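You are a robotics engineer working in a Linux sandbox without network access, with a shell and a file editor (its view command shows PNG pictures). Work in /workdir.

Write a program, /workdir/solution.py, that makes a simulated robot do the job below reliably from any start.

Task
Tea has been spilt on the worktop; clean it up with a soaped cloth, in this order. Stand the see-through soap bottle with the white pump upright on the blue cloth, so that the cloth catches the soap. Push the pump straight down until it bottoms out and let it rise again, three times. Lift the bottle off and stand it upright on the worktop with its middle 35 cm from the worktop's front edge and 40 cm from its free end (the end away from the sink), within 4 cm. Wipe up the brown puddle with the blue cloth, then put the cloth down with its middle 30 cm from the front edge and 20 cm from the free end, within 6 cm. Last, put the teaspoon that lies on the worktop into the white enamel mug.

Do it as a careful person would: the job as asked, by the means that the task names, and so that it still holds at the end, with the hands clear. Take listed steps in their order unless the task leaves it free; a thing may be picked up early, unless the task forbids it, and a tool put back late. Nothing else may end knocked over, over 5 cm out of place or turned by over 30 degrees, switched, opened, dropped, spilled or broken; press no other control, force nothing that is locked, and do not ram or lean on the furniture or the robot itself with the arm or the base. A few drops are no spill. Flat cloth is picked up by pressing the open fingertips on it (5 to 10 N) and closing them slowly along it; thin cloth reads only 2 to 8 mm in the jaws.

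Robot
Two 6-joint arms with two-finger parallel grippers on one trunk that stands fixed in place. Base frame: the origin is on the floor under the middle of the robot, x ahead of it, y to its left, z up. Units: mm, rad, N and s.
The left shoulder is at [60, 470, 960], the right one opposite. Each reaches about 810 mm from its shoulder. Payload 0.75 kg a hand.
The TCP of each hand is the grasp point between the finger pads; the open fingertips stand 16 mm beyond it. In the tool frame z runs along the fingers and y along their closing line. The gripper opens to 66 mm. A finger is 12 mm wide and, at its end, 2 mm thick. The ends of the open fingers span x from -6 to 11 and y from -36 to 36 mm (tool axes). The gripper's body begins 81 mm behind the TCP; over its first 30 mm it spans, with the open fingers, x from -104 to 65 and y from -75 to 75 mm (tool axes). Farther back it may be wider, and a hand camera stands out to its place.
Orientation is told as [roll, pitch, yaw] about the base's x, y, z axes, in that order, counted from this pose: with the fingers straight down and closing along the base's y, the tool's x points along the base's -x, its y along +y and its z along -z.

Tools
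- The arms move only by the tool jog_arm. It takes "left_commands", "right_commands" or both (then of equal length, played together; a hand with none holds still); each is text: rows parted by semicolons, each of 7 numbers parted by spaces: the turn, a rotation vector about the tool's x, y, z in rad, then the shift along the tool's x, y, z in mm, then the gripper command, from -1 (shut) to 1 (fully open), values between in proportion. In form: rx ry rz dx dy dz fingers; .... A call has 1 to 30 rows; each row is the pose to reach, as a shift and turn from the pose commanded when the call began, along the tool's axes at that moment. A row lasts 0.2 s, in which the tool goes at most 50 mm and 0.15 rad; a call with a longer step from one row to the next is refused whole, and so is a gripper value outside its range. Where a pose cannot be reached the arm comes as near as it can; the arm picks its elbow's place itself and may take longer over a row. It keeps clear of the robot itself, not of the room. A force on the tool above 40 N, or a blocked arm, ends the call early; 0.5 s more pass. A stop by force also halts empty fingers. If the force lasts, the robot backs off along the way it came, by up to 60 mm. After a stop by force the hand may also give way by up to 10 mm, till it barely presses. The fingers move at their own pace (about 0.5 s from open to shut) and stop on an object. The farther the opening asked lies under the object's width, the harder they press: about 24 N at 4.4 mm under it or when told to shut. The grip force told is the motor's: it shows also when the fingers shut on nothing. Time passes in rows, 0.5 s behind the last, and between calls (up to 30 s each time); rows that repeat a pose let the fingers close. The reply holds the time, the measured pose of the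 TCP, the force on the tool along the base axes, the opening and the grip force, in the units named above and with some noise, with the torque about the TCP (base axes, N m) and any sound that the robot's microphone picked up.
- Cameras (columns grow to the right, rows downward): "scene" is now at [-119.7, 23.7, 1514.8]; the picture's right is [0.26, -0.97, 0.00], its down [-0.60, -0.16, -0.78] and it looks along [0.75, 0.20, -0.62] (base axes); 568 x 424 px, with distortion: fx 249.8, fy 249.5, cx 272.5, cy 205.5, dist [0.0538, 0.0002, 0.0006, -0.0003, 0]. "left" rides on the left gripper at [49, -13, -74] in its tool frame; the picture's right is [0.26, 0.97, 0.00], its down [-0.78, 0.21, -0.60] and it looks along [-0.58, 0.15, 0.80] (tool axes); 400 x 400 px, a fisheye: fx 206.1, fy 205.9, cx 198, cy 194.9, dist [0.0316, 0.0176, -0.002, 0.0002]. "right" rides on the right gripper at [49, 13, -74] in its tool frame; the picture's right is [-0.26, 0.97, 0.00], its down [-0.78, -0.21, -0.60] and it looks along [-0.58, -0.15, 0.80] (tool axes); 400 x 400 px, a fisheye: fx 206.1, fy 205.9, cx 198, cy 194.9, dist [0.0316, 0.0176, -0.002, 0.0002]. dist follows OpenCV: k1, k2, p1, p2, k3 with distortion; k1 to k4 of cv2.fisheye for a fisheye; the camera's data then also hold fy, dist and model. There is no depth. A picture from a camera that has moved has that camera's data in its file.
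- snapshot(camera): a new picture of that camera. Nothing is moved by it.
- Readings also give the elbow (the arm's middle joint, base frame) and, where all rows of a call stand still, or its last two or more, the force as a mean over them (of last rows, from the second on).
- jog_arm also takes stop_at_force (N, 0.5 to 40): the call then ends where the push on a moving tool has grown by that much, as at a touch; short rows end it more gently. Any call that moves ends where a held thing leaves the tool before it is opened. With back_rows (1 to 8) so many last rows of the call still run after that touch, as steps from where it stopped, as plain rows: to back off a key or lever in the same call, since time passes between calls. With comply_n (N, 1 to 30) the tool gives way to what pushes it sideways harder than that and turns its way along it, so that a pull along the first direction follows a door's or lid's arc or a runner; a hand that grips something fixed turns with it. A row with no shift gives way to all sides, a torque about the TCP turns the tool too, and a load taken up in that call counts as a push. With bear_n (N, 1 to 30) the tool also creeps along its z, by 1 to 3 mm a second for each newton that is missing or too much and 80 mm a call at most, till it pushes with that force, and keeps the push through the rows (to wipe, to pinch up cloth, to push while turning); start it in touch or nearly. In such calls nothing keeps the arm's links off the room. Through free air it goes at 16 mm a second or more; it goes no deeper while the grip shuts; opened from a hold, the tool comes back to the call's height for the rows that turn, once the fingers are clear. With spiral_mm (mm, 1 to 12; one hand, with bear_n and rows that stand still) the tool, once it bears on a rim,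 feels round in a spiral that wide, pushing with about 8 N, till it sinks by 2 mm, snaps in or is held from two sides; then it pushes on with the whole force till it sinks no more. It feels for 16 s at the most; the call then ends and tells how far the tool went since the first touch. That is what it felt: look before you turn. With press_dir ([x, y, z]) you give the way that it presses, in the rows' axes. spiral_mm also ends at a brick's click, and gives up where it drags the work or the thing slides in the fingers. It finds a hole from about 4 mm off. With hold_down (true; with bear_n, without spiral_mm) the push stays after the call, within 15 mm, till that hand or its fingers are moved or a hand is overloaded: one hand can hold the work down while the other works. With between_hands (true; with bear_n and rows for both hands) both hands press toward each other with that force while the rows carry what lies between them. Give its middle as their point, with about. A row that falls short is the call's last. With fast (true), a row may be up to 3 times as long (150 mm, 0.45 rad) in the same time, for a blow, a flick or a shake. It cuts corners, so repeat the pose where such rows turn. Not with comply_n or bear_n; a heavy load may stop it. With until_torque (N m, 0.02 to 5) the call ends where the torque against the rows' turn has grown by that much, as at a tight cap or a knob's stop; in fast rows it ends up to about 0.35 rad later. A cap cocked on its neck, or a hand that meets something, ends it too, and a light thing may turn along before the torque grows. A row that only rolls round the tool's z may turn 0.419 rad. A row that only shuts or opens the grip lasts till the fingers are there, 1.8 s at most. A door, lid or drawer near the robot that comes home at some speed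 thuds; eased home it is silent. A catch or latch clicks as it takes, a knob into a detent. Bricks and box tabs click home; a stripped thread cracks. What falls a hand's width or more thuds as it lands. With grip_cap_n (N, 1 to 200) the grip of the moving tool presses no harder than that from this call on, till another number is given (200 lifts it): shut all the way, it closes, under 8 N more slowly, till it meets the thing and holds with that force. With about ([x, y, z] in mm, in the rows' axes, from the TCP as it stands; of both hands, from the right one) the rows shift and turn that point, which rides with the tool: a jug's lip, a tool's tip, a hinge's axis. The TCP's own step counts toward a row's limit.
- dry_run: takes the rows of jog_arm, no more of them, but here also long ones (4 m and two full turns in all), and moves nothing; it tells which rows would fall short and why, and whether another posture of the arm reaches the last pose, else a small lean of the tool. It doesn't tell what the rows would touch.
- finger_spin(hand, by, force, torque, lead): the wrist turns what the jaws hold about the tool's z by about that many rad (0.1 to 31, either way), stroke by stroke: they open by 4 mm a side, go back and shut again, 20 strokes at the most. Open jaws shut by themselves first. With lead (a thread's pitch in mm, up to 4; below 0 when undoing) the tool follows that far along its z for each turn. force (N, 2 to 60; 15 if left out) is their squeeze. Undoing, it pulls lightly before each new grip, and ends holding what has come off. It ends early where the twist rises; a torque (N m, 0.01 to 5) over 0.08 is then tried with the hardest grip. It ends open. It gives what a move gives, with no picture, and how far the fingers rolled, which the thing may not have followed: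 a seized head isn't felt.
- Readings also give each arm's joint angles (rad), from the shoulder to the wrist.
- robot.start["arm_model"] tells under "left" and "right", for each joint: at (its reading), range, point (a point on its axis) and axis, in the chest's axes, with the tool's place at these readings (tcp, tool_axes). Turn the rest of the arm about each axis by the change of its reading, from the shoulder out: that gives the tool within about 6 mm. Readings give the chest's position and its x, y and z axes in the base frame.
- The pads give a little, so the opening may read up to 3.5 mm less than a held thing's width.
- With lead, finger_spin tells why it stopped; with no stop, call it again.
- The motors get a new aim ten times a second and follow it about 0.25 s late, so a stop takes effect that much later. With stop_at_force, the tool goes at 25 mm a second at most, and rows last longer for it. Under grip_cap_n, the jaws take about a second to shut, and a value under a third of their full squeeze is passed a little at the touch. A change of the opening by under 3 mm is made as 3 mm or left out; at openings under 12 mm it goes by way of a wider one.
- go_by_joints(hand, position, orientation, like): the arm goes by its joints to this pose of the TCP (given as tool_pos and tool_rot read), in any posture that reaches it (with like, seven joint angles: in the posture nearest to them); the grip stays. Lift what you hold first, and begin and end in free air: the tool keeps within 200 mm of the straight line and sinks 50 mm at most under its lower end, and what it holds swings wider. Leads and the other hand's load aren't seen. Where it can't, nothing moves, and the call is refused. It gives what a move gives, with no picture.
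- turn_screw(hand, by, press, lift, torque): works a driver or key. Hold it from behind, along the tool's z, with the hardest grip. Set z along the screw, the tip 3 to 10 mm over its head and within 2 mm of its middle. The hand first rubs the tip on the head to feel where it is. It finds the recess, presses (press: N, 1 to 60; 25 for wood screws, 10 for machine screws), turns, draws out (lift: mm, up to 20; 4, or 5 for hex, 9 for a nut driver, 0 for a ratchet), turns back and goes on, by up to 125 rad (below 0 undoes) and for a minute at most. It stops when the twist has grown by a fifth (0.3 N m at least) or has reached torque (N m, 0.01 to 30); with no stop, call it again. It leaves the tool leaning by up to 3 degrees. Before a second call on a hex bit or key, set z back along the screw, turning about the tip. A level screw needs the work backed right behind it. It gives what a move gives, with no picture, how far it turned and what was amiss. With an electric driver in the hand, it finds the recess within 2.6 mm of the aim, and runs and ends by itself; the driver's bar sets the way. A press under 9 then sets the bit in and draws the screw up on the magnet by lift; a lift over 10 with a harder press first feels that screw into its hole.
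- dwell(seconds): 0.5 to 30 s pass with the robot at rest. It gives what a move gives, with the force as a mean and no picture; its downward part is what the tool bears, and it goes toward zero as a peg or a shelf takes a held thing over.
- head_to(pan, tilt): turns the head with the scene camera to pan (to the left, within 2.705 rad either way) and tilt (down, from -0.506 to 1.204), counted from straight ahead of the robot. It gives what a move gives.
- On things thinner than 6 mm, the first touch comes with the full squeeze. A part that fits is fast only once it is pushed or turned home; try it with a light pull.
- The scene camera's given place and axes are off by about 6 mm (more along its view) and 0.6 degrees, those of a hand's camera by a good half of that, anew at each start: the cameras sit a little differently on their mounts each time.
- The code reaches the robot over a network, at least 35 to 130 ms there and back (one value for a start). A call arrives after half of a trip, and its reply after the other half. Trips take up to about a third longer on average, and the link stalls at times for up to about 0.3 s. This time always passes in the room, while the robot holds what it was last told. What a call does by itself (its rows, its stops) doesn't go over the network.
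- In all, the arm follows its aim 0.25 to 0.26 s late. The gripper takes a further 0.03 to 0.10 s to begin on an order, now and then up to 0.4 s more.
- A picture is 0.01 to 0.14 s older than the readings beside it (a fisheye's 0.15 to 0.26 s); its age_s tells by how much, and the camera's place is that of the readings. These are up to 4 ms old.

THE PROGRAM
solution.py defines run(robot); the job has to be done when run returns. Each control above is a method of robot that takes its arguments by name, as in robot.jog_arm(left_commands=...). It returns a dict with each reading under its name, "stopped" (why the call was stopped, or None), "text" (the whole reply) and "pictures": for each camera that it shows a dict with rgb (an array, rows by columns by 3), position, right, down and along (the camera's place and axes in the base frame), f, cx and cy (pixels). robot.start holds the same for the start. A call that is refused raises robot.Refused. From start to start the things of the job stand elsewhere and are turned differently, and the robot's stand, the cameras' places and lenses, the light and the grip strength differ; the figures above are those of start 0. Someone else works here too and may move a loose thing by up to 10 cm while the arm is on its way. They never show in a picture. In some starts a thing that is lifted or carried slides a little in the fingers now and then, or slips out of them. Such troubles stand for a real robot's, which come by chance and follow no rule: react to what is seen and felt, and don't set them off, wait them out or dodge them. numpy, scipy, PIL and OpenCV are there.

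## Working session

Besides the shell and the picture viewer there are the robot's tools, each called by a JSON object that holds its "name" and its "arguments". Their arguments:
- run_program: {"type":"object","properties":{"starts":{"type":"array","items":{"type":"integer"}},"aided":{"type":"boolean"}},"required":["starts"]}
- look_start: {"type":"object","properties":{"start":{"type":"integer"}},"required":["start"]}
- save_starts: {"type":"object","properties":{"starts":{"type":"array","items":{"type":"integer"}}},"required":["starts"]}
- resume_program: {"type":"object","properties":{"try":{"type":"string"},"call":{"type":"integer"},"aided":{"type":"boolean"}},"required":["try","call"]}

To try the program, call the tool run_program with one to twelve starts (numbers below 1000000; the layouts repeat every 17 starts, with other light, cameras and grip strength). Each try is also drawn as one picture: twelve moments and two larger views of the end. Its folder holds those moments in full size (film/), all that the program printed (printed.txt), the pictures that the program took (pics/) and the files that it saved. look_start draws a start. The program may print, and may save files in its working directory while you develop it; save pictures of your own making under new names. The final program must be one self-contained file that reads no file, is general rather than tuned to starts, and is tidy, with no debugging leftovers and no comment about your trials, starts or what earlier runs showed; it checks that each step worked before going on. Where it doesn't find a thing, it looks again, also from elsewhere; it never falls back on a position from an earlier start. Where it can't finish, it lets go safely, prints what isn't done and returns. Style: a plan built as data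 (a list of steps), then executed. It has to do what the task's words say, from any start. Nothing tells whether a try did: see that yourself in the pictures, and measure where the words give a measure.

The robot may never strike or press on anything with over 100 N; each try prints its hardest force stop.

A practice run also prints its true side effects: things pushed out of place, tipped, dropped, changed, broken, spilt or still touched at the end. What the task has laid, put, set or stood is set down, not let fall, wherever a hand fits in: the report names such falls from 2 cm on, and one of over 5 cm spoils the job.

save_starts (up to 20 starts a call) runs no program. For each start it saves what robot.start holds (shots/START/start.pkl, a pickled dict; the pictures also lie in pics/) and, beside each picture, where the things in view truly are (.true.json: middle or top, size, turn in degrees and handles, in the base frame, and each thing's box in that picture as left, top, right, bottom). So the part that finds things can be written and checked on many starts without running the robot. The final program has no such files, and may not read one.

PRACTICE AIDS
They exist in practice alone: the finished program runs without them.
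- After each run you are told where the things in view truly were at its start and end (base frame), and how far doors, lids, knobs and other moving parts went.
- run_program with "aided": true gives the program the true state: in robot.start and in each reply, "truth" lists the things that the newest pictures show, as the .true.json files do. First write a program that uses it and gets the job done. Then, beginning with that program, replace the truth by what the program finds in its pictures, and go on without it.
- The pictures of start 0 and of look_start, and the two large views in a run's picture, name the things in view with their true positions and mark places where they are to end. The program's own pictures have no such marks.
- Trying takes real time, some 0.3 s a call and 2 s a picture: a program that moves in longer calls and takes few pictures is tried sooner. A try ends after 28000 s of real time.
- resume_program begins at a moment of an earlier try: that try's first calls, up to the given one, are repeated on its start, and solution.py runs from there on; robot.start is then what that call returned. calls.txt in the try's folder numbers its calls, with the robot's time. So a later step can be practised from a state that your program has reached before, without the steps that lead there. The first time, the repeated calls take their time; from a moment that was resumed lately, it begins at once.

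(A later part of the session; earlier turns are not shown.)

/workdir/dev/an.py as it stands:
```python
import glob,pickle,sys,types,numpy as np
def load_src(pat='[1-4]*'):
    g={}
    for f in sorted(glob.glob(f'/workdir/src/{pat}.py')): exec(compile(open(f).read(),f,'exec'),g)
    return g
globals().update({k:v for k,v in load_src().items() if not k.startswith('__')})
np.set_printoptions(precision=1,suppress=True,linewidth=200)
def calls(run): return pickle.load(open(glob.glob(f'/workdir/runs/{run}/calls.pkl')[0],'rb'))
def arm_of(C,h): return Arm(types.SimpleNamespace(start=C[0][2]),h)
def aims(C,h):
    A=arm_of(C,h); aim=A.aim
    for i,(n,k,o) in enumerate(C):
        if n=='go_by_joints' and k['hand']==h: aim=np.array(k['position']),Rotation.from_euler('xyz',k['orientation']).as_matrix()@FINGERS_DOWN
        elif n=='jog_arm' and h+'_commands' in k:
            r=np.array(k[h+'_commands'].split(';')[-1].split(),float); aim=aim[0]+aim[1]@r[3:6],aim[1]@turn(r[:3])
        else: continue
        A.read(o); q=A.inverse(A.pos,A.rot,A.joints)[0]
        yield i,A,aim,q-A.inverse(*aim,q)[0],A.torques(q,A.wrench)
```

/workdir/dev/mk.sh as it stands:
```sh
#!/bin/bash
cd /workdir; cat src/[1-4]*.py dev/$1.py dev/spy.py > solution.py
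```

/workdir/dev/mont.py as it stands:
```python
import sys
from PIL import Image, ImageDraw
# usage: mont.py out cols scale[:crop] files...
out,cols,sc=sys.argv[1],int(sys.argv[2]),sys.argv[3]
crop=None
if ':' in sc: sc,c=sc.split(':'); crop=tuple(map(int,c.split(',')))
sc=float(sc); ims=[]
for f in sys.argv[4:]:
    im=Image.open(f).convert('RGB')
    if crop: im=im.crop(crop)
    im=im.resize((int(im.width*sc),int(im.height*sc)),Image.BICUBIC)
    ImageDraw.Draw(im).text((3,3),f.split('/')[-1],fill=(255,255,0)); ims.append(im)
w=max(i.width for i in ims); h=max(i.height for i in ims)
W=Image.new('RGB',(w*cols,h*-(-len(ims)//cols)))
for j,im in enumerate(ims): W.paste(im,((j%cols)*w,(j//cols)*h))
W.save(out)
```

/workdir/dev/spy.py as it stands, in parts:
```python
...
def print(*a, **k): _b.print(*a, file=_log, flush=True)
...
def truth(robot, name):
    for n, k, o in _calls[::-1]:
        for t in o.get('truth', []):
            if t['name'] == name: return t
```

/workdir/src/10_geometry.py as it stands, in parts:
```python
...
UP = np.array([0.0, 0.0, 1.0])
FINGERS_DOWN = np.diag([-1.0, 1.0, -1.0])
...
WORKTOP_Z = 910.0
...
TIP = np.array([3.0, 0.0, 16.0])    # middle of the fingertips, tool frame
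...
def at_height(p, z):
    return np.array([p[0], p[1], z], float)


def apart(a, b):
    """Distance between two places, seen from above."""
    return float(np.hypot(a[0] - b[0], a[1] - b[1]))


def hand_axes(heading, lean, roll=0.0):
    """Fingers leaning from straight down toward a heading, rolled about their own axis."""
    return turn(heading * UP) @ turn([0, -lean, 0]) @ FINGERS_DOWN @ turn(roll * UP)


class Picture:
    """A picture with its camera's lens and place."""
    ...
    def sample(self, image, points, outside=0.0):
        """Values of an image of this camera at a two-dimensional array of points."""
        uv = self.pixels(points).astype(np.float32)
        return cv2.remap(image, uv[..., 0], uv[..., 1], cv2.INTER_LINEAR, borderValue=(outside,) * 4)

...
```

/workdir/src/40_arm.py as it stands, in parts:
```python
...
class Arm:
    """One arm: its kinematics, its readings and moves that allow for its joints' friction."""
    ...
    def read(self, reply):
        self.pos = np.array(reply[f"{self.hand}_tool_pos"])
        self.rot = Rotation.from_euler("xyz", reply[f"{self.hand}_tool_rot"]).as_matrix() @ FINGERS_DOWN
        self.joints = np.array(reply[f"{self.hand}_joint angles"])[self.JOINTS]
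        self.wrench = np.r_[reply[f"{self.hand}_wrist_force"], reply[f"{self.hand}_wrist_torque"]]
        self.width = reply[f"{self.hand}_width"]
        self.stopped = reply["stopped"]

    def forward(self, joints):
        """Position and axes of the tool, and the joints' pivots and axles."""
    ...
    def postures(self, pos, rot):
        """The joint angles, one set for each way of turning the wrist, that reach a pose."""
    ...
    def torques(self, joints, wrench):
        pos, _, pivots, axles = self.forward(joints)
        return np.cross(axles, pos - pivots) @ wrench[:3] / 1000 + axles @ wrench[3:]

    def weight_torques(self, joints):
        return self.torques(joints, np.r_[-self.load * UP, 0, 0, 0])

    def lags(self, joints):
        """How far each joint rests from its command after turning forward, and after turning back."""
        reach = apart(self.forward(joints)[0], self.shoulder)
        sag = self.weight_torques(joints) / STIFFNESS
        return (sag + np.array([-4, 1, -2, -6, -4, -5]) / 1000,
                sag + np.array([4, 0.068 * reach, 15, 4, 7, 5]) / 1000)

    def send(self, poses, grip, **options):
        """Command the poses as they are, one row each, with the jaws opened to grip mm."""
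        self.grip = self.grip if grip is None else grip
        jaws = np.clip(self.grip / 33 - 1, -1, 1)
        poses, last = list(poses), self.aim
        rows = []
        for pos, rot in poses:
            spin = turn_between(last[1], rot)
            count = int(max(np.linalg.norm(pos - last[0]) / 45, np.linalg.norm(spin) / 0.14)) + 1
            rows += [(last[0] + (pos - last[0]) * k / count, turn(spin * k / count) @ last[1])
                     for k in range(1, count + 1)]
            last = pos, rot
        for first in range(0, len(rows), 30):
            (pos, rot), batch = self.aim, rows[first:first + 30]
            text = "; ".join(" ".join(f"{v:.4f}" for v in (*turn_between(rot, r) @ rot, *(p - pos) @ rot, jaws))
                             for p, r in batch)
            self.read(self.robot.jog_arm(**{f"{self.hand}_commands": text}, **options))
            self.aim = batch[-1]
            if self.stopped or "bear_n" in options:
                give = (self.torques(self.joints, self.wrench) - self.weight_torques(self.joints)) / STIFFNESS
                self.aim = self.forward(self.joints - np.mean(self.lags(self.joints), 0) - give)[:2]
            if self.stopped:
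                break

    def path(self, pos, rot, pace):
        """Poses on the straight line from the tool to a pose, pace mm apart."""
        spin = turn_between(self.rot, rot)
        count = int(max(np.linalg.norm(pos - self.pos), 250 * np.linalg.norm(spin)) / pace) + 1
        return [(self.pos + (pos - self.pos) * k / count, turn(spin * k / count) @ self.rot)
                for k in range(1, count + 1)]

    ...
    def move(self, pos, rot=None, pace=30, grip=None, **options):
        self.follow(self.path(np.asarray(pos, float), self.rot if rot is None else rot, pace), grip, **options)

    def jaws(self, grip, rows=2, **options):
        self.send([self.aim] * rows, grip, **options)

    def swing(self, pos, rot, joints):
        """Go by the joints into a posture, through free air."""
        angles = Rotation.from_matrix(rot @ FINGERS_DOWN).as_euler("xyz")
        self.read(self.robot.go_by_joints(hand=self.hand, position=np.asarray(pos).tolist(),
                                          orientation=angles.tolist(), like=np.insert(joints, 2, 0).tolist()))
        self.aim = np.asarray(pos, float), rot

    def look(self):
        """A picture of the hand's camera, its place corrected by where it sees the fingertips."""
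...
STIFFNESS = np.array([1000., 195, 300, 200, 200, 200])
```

```bash
cd /workdir/dev && cat > t8.py <<'E'
from an import *
from PIL import Image
ims=[]
for s in (0,1,2,3,4,5):
    st=pickle.load(open(f'/workdir/shots/{s}/start.pkl','rb'))
    P=Picture(st['pictures']['scene'])
    X,Y=np.meshgrid(np.arange(950,200,-2.),np.arange(620,-400,-2.),indexing='ij')
    ims.append(P.sample(P.rgb,np.dstack([X,Y,0*X+910])))
    print(s,st['head pan, tilt'],P.eye)
Image.fromarray(np.vstack([np.hstack(ims[:3]),np.hstack(ims[3:])])).save('z.png')
C=calls('006_start0')
print([t['name'] for t in C[1][2].get('truth',[])], [t['name'] for t in C[18][2].get('truth',[])])
E
python t8.py; ls ../runs/006_start0/pics; cat ../runs/006_start0/calls.txt | head -5
```

```text
0 [0.265, 0.674] [-119.7   23.7 1514.8]
1 [0.11, 0.757] [-120.7    9.6 1507.3]
2 [0.154, 0.859] [-126.4   12.5 1498.8]
3 [0.323, 0.843] [-128.7   26.2 1500.2]
4 [0.108, 0.812] [-123.4    9.  1502.7]
5 [-0.031, 0.904] [-128.2   -2.6 1495.1]
['soap pump bottle', 'microfibre cloth', 'soap pump', 'left sink unit worktop', 'teaspoon', 'enamel mug'] ['soap pump bottle', 'microfibre cloth', 'soap pump', 'left sink unit worktop', 'teaspoon', 'enamel mug', 'soap pump collar']
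000_left.json
000_left.png
000_right.json
000_right.png
000_scene.json
000_scene.png
004_left.json
004_left.png
007_left.json
007_left.png
017_left.json
017_left.png
021_left.json
021_left.png
022_scene.json
022_scene.png
024_left.json
024_left.png
036_left.json
036_left.png
037_scene.json
037_scene.png
045_left.json
045_left.png
046_scene.json
046_scene.png
1 1.1 s head_to
2 3.7 s go_by_joints
3 4.8 s jog_arm
4 4.9 s snapshot
5 7.1 s jog_arm
```

View /workdir/dev/z.png

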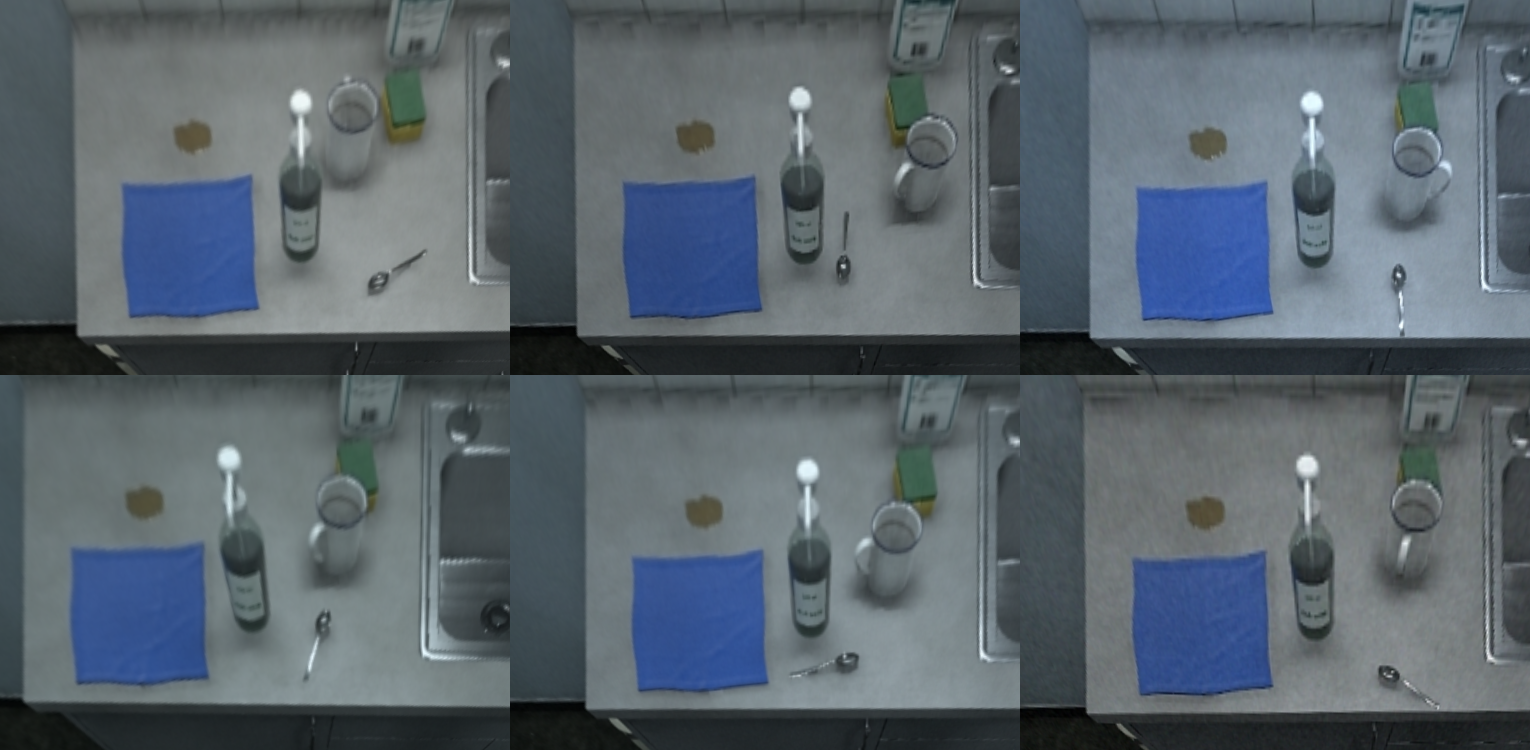

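```bash
cd /workdir/dev && cat > t9.py <<'E'
from an import *
import json
for s in range(17):
    T={t['name']:t for t in json.load(open(f'/workdir/shots/{s}/pics/000_scene.true.json'))['things']}
    c=T['microfibre cloth']['centre']; b=T['soap pump bottle']['centre']; sp=T.get('teaspoon'); m=T['enamel mug']
    L,R=np.array([60,470]),np.array([60,-470])
    pud=np.array(c[:2])+[229,-6]
    print(s,'cloth',c[:2],'pud r',round(apart(pud,L)),'| spoon',sp['centre'][:2],sp['yaw'],'rR',round(apart(sp['centre'],R)),'rL',round(apart(sp['centre'],L)),'| mug',m['centre'][:2],m['yaw'],'rR',round(apart(m['centre'],R)),'rL',round(apart(m['centre'],L)), 'goal-mug',round(apart(np.array(c[:2])+[184,-171],m['centre'])),'sp-mug',round(apart(sp['centre'],m['centre'])))
st=pickle.load(open('/workdir/shots/0/start.pkl','rb'))
A=Arm(types.SimpleNamespace(start=st),'left'); print(A.pivots,A.axles,A.limits,A.zero,sep='\n')
E
python t9.py
```

```text
0 cloth [446.0, 241.0] pud r 658 | spoon [398.0, -171.0] 123.0 rR 451 rL 725 | mug [631.0, -70.0] 7.0 rR 697 rL 786 goal-mug 140 sp-mug 254
1 cloth [446.0, 241.0] pud r 658 | spoon [450.0, -59.0] 176.0 rR 567 rL 657 | mug [549.0, -190.0] 130.0 rR 563 rL 821 goal-mug 272 sp-mug 164
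2 cloth [446.0, 241.0] pud r 658 | spoon [347.0, -149.0] 4.0 rR 431 rL 682 | mug [549.0, -175.0] -106.0 rR 571 rL 809 goal-mug 258 sp-mug 204
3 cloth [446.0, 341.0] pud r 630 | spoon [387.0, -5.0] -18.0 rR 568 rL 577 | mug [560.0, -33.0] 133.0 rR 664 rL 709 goal-mug 215 sp-mug 175
4 cloth [446.0, 241.0] pud r 658 | spoon [357.0, -6.0] -78.0 rR 551 rL 561 | mug [532.0, -116.0] 108.0 rR 590 rL 752 goal-mug 210 sp-mug 207
5 cloth [446.0, 241.0] pud r 658 | spoon [320.0, -161.0] 59.0 rR 404 rL 682 | mug [559.0, -152.0] 162.0 rR 592 rL 797 goal-mug 233 sp-mug 239
6 cloth [446.0, 241.0] pud r 658 | spoon [355.0, -175.0] 94.0 rR 417 rL 709 | mug [549.0, -107.0] -164.0 rR 609 rL 756 goal-mug 195 sp-mug 206
7 cloth [446.0, 291.0] pud r 642 | spoon [392.0, -94.0] -102.0 rR 502 rL 654 | mug [543.0, -72.0] 39.0 rR 626 rL 726 goal-mug 211 sp-mug 153
8 cloth [446.0, 191.0] pud r 678 | spoon [397.0, -262.0] 77.0 rR 396 rL 806 | mug [595.0, -111.0] 162.0 rR 644 rL 790 goal-mug 136 sp-mug 249
9 cloth [446.0, 241.0] pud r 658 | spoon [333.0, -97.0] -87.0 rR 462 rL 629 | mug [552.0, -159.0] 178.0 rR 582 rL 799 goal-mug 242 sp-mug 228
10 cloth [446.0, 241.0] pud r 658 | spoon [377.0, -199.0] -54.0 rR 417 rL 740 | mug [538.0, -123.0] -173.0 rR 591 rL 762 goal-mug 214 sp-mug 178
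11 cloth [446.0, 241.0] pud r 658 | spoon [371.0, -186.0] -33.0 rR 421 rL 726 | mug [644.0, -46.0] -5.0 rR 722 rL 779 goal-mug 117 sp-mug 307
12 cloth [446.0, 241.0] pud r 658 | spoon [332.0, -166.0] -74.0 rR 408 rL 692 | mug [461.0, -108.0] -90.0 rR 540 rL 703 goal-mug 245 sp-mug 141
13 cloth [446.0, 241.0] pud r 658 | spoon [342.0, -4.0] -72.0 rR 545 rL 552 | mug [558.0, -120.0] 44.0 rR 609 rL 772 goal-mug 203 sp-mug 245
14 cloth [496.0, 291.0] pud r 690 | spoon [396.0, -146.0] 136.0 rR 467 rL 702 | mug [600.0, -119.0] -98.0 rR 644 rL 799 goal-mug 252 sp-mug 206
15 cloth [446.0, 191.0] pud r 678 | spoon [387.0, -112.0] -11.0 rR 485 rL 668 | mug [552.0, -223.0] -162.0 rR 551 rL 850 goal-mug 255 sp-mug 199
16 cloth [446.0, 291.0] pud r 642 | spoon [384.0, -62.0] -67.0 rR 521 rL 623 | mug [532.0, -75.0] -60.0 rR 615 rL 721 goal-mug 218 sp-mug 149
[[  60.1  470.   912.1]
 [  60.1  470.   960.1]
 [  17.5  469.9 1263. ]
 [ 207.3  470.2 1326.1]
 [ 302.1  470.4 1357.7]
 [ 301.3  470.4 1253. ]]
[[ 0.   0.  -1. ]
 [-0.   1.   0. ]
 [-0.   1.   0. ]
 [-0.9 -0.  -0.3]
 [-0.   1.  -0. ]
 [ 0.   0.   1. ]]
[[-3.1  3.1]
 [-1.8  1.2]
 [ 0.   3.1]
 [-3.1  3.1]
 [-1.8  2.2]
 [-3.1  3.1]]
[-0.  -0.3  1.6  0.   1.9 -0. ]
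```

```bash
cd /workdir && python - <<'E'
s=open('src/40_arm.py').read()
s=s.replace('''            if self.stopped or "bear_n" in options:
                give = (self.torques(self.joints, self.wrench) - self.weight_torques(self.joints)) / STIFFNESS
                self.aim = self.forward(self.joints - np.mean(self.lags(self.joints), 0) - give)[:2]
            if self.stopped:
                break
''','''            if self.stopped or "bear_n" in options:
                self.aim = self.pos, self.rot
            if self.stopped:
                break
''')
open('src/40_arm.py','w').write(s)
E
cat > dev/e7.py <<'E'
D=np.radians
def cl(robot):
    t=truth(robot,'microfibre cloth'); return t['centre'],t['top_z'],t['lies_open']
def run(robot):
    L=Arm(robot,'left')
    robot.head_to(pan=0.25,tilt=0.78)
    c=np.array(truth(robot,'microfibre cloth')['centre']); pud=c+[229,-6,0]
    g=at_height(c+[-20,-5,0],WORKTOP_Z)
    rot=hand_axes(D(-25),D(35),0); p=g+90*UP-rot@TIP
    Q=L.postures(p,rot)
    L.swing(p,rot,min(Q,key=lambda q:np.abs(q[3:]).max())); print(L.joints)
    L.look()
    L.move(g+12*UP-rot@TIP,rot,pace=12); print('tip',L.pos+L.rot@TIP)
    dn=lambda: (-UP@L.aim[1]).tolist()
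    L.send([L.aim]*15,None,bear_n=7,press_dir=dn()); print('tip',L.pos+L.rot@TIP)
    L.look()
    text='; '.join(f'0 0 0 0 0 0 {v:.3f}' for v in list(np.linspace(1,-1,15))+[-1]*3)
    L.read(robot.jog_arm(left_commands=text,bear_n=7,press_dir=dn())); L.grip=0; L.aim=L.pos,L.rot; print('tip',L.pos+L.rot@TIP,cl(robot))
    L.send([L.aim]*3,None); print('tip',L.pos+L.rot@TIP)
    L.look(); robot.snapshot(camera='scene')
    w=g+40*UP-rot@TIP; L.move(w,rot,pace=10); print('miss',L.pos-w,cl(robot))
    L.look(); robot.snapshot(camera='scene')
    w=at_height(pud+[-70,0,0],950)-rot@TIP; L.move(w,rot,pace=15); print('miss',L.pos-w,cl(robot))
    L.look(); robot.snapshot(camera='scene')
    L.move(w-25*UP,rot,pace=10)
    L.send([L.aim]*10,None,bear_n=7,press_dir=dn()); print('tip',L.pos+L.rot@TIP)
    for d in ([110,0,0],[-110,0,0]):
        L.send(L.path(L.pos+d,rot,10),None,bear_n=7,press_dir=dn()); print('tip',L.pos+L.rot@TIP,cl(robot))
        L.look(); robot.snapshot(camera='scene')
    L.move(L.pos+20*UP,rot,pace=10)
    L.move(at_height([560,270],935)-rot@TIP,rot,pace=12); print(cl(robot))
    L.jaws(66,4); L.move(L.pos+120*UP,rot); print(cl(robot))
    L.move([300,470,1158],FINGERS_DOWN); robot.snapshot(camera='scene')
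E
dev/mk.sh e7
```

```text
(no output)
```

{"name": "run_program", "arguments": {"starts": [0], "aided": true}}

```text
start 0: the program ran to its end; ended at 43 s after 30 calls; force stops 0; side effects: none; picture: runs/008_start0/film.png
truly, at the start (base frame, mm): soap pump bottle middle [450.0, 20.0, 991.0], turned 90.0 degrees; microfibre cloth middle [446.0, 241.0, 913.0], its own corners [[589.0, 115.0, 913.0], [575.0, 374.0, 913.0], [312.0, 363.0, 913.0], [327.0, 104.0, 914.0]], 100% lying open; soap pump middle [441.0, 20.0, 1104.0], slid to -0.0 (shut 0.0, open 13.0); left sink unit worktop top [588.0, 93.0, 910.0], turned -90.0 degrees; teaspoon middle [398.0, -171.0, 917.0], turned 123.0 degrees; enamel mug middle [631.0, -70.0, 950.0], turned 7.0 degrees
truly, at the end (base frame, mm): soap pump bottle middle [450.0, 20.0, 991.0], turned 90.0 degrees; microfibre cloth middle [543.0, 261.0, 922.0], its own corners [[663.0, 145.0, 913.0], [568.0, 382.0, 913.0], [414.0, 291.0, 919.0], [496.0, 152.0, 914.0]], 50% lying open; soap pump middle [441.0, 20.0, 1104.0], slid to -0.0 (shut 0.0, open 13.0); left sink unit worktop top [588.0, 93.0, 910.0], turned -90.0 degrees; teaspoon middle [398.0, -171.0, 917.0], turned 123.0 degrees; enamel mug middle [631.0, -70.0, 950.0], turned 7.0 degrees
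truly, parts that move: soap pump slides from 0 (shut) to 13 (open) mm: -0 at the start, -0 to -0 on the way, -0 at the end; sink unit cupboard door turns from 0 (shut) to 94 (open) degrees: 0 at the start, 0 to 0 on the way, 0 at the end
```

```bash
cd /workdir && cat runs/008_start0/log.txt; python dev/mont.py dev/z.png 3 1.6:130,130,440,330 $(ls runs/008_start0/pics/*scene.png | tail -6);  python dev/mont.py dev/z2.png 4 1 $(ls runs/008_start0/pics/*left.png | tail -7)
```

```text
  #1 head_to {'pan': 0.25, 'tilt': 0.78}
  #2 t3.3 L go_1 [419.8, 240.8, 1014.3] F [2.1, 0.3, 7.4] w 65.9   
[ 0.62 -0.11  1.97 -0.17  0.69  0.28]
  #3 snapshot {'camera': 'left'}
camera [ 3.7   0.71 -1.27] 0.7502785749017216
  #4 t5.7 L jog7 [419.3, 238.5, 936.9] F [1.7, -1.2, 6.2] w 65.9   
tip [425.42 235.62 922.09]
  #5 t9.2 L jog15 [420.8, 237.5, 929.6] F [0.2, 0.3, 12.1] w 65.9 {'bear_n': 7, 'press_dir': [0.5785657134791444, 0.00154838555416759, 0.8156343038939354]}  
     TEXT ['left_mean force: [0.48, -0.4, 11.07]', 'right_mean force: [-0.57, 0.93, -1.2]']
tip [427.14 234.52 914.9 ]
  #6 snapshot {'camera': 'left'}
  #7 t17.4 L jog18 [421.6, 235.0, 929.2] F [-0.7, 0.0, 11.1] w 4.8 {'bear_n': 7, 'press_dir': [0.5891447579422695, -0.0016160539392545137, 0.8080258922576737]}  
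     TEXT ['left_mean force: [-1.24, 0.13, 11.68]', 'right_mean force: [-0.55, 0.69, -0.72]']
tip [427.98 231.8  914.57] ([446.0, 237.0, 917.0], 943.0, 0.83)
  #8 t18.6 L jog3 [421.6, 235.0, 929.2] F [-1.4, -0.6, 11.8] w 4.8   
     TEXT ['left_mean force: [-1.75, -0.41, 10.88]', 'right_mean force: [-0.42, 0.38, -0.48]']
tip [427.98 231.8  914.57]
  #9 snapshot {'camera': 'left'}
  #10 snapshot {'camera': 'scene'}
  #11 t20.1 L jog4 [418.4, 242.0, 956.5] F [-0.4, -0.8, -9.1] w 4.4   
miss [-1.51  3.16 -8.33] ([442.0, 242.0, 924.0], 965.0, 0.79)
  #12 snapshot {'camera': 'left'}
  #13 snapshot {'camera': 'scene'}
  #14 t23.4 L jog13 [596.5, 242.2, 951.8] F [-17.3, 6.0, -2.8] w 4.4   
miss [ -2.41   4.36 -13.03] ([571.0, 239.0, 925.0], 964.0, 0.44)
  #15 snapshot {'camera': 'left'}
  #16 snapshot {'camera': 'scene'}
  #17 t24.4 L jog2 [597.3, 240.1, 934.0] F [2.3, 0.0, 9.0] w 4.4   
  #18 t27.0 L jog10 [598.1, 239.8, 933.2] F [1.4, 0.7, 12.1] w 4.4 {'bear_n': 7, 'press_dir': [0.5786473077674523, 0.0024776356451850184, 0.8155741257145723]}  
     TEXT ['left_mean force: [2.8, -0.68, 10.97]', 'right_mean force: [-0.23, 0.37, -0.42]']
tip [604.14 237.09 918.33]
  #19 t29.9 L jog12 [704.8, 231.9, 931.9] F [-24.7, 5.6, 10.7] w 4.4 {'bear_n': 7, 'press_dir': [0.5679392899173369, -0.0057614460864611056, 0.823050283219187]}  
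tip [711.15 228.88 917.22] ([678.0, 231.0, 922.0], 969.0, 0.41)
  #20 snapshot {'camera': 'left'}
  #21 snapshot {'camera': 'scene'}
  #22 t33.0 L jog12 [604.1, 240.9, 932.8] F [18.4, -4.4, 13.1] w 4.4 {'bear_n': 7, 'press_dir': [0.5907596335924009, 0.0024205391797693376, 0.8068439727158226]}  
tip [610.18 238.18 917.95] ([586.0, 240.0, 921.0], 962.0, 0.46)
  #23 snapshot {'camera': 'left'}
  #24 snapshot {'camera': 'scene'}
  #25 t34.3 L jog3 [598.6, 240.5, 942.8] F [0.1, 0.4, -8.3] w 4.4   
  #26 t35.9 L jog5 [547.9, 270.4, 941.8] F [16.5, -7.3, -1.2] w 4.4   
([541.0, 260.0, 921.0], 959.0, 0.51)
  #27 t38.0 L jog4 [547.4, 270.3, 942.2] F [-0.8, -0.3, -0.1] w 65.9   
     TEXT ['left_mean force: [-1.86, 0.09, 0.06]', 'right_mean force: [-0.35, 0.15, -0.26]']
  #28 t39.6 L jog5 [542.8, 266.5, 1054.4] F [0.6, 0.1, -9.0] w 65.9   
([543.0, 261.0, 922.0], 958.0, 0.5)
  #29 t42.6 L jog12 [301.6, 467.4, 1159.2] F [1.8, -0.6, -7.7] w 65.9   
  #30 snapshot {'camera': 'scene'}
```

View /workdir/dev/z.png

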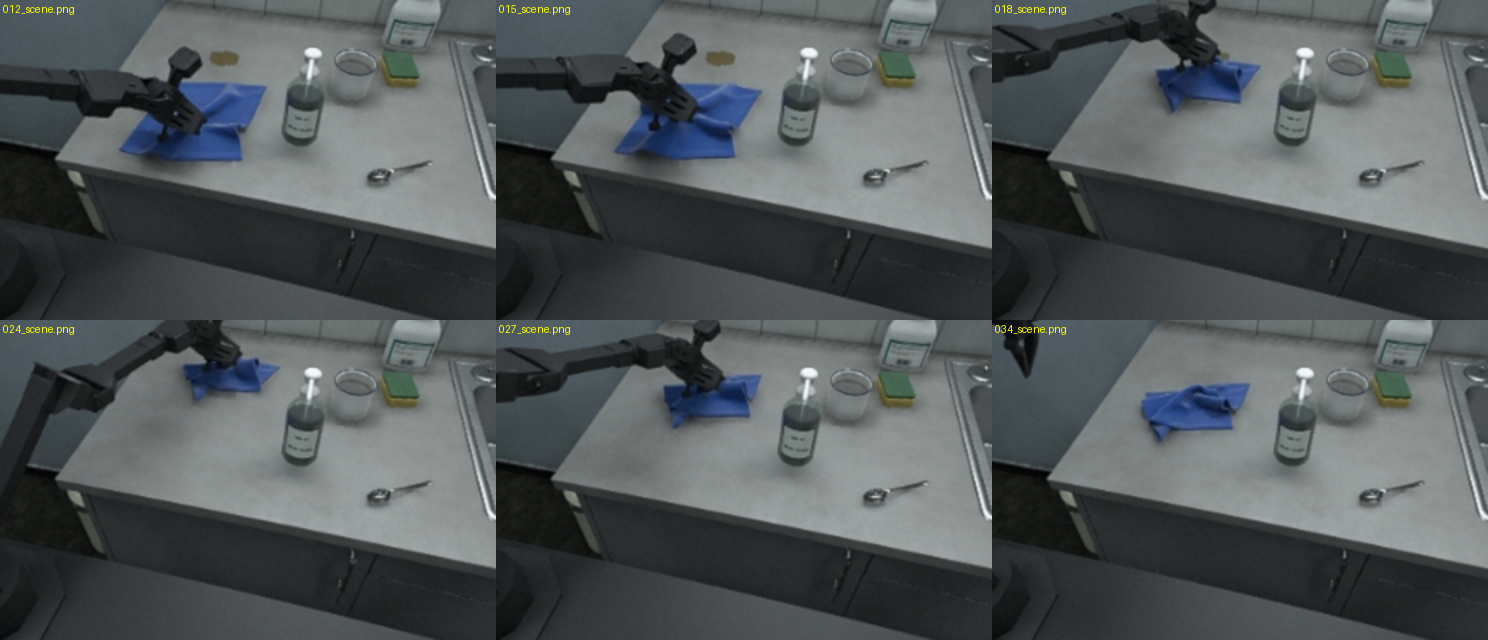

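View /workdir/dev/z2.png

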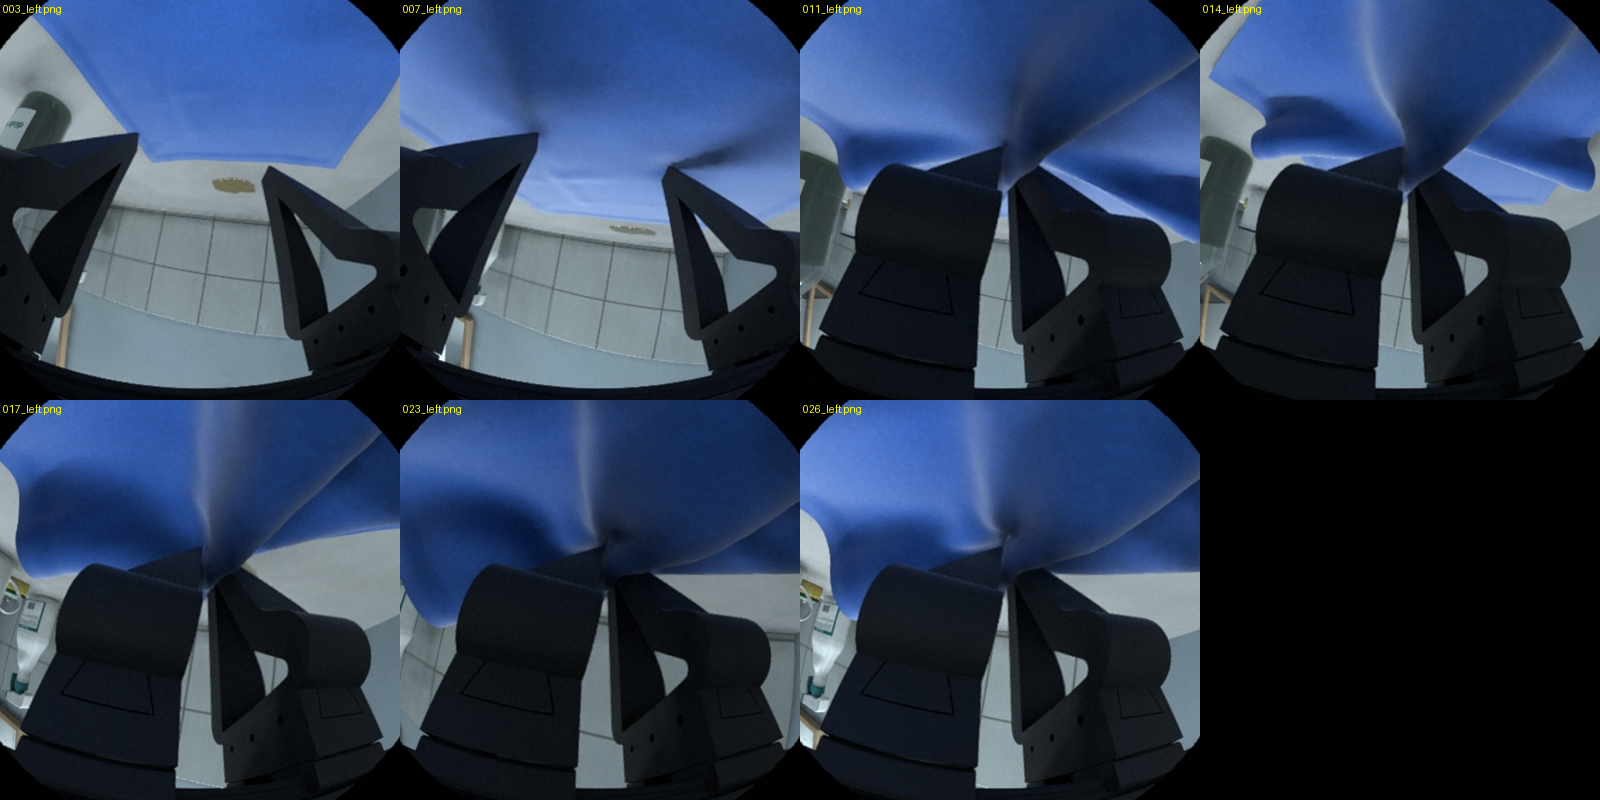

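```bash
cd /workdir && cat dev/e2.py; ls runs/003_start0 runs/003_start0/pics; python dev/mont.py dev/z.png 4 1 $(for s in 0 2 5 8; do ls runs/003_start$s/pics/*right.png | tail -2; done)
```

```text
def run(robot):
    L=Arm(robot,'left'); Rr=Arm(robot,'right')
    o=robot.head_to(pan=0.1,tilt=0.78)
    o=robot.snapshot(camera='scene')
    c=snap(robot,'scene','s0')
    b=np.array(truth(o,'soap pump bottle')['centre']); b[2]=1069
    R=aim(-75,78,180); p=b-R[:,2]*150+[0,0,30]
    Q=postures(L,p,R); print(np.array(Q))
    q=min(Q,key=lambda q:np.abs(q[3:]).max()+abs(q[3])*.1)
    byj(L,p,R,q)
    for d in (120,70,35):
        L.move(b-R[:,2]*d,R); snap(robot,'left',f'b{d}',L)
    snap(robot,'scene','near',L)
    L.move(b-R[:,2]*150+[0,0,60],R)
    sp=truth(o,'teaspoon'); m=np.array(truth(o,'enamel mug')['centre'])
    a=np.radians(sp['yaw']); u=np.array([np.cos(a),np.sin(a),0]); g=np.array(sp['centre'])-u*40
    # bowl toward tool -x
    R=aim(sp['yaw'],0,0); h=radial(Rr,g)
    R=rv(np.cross([0,0,-1],[np.cos(np.radians(h)),np.sin(np.radians(h)),0])*.2)@R
    p=g+[0,0,130]
    Q=postures(Rr,p,R); print(np.array(Q))
    if Q:
        q=min(Q,key=lambda q:abs(q[3]))
        byj(Rr,p,R,q); snap(robot,'right','sp130',Rr)
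        Rr.move(g+[0,0,60]); snap(robot,'right','sp60',Rr)
        Rr.move(g+[0,0,150])
    dump()
runs/003_start0:
calls.txt
film
film.png
log.pkl
pics
printed.txt
solution.py

runs/003_start0/pics:
000_left.json
000_left.png
000_right.json
000_right.png
000_scene.json
000_scene.png
002_scene.json
002_scene.png
003_scene.json
003_scene.png
006_left.json
006_left.png
008_left.json
008_left.png
011_left.json
011_left.png
012_scene.json
012_scene.png
015_right.json
015_right.png
017_right.json
017_right.png
```

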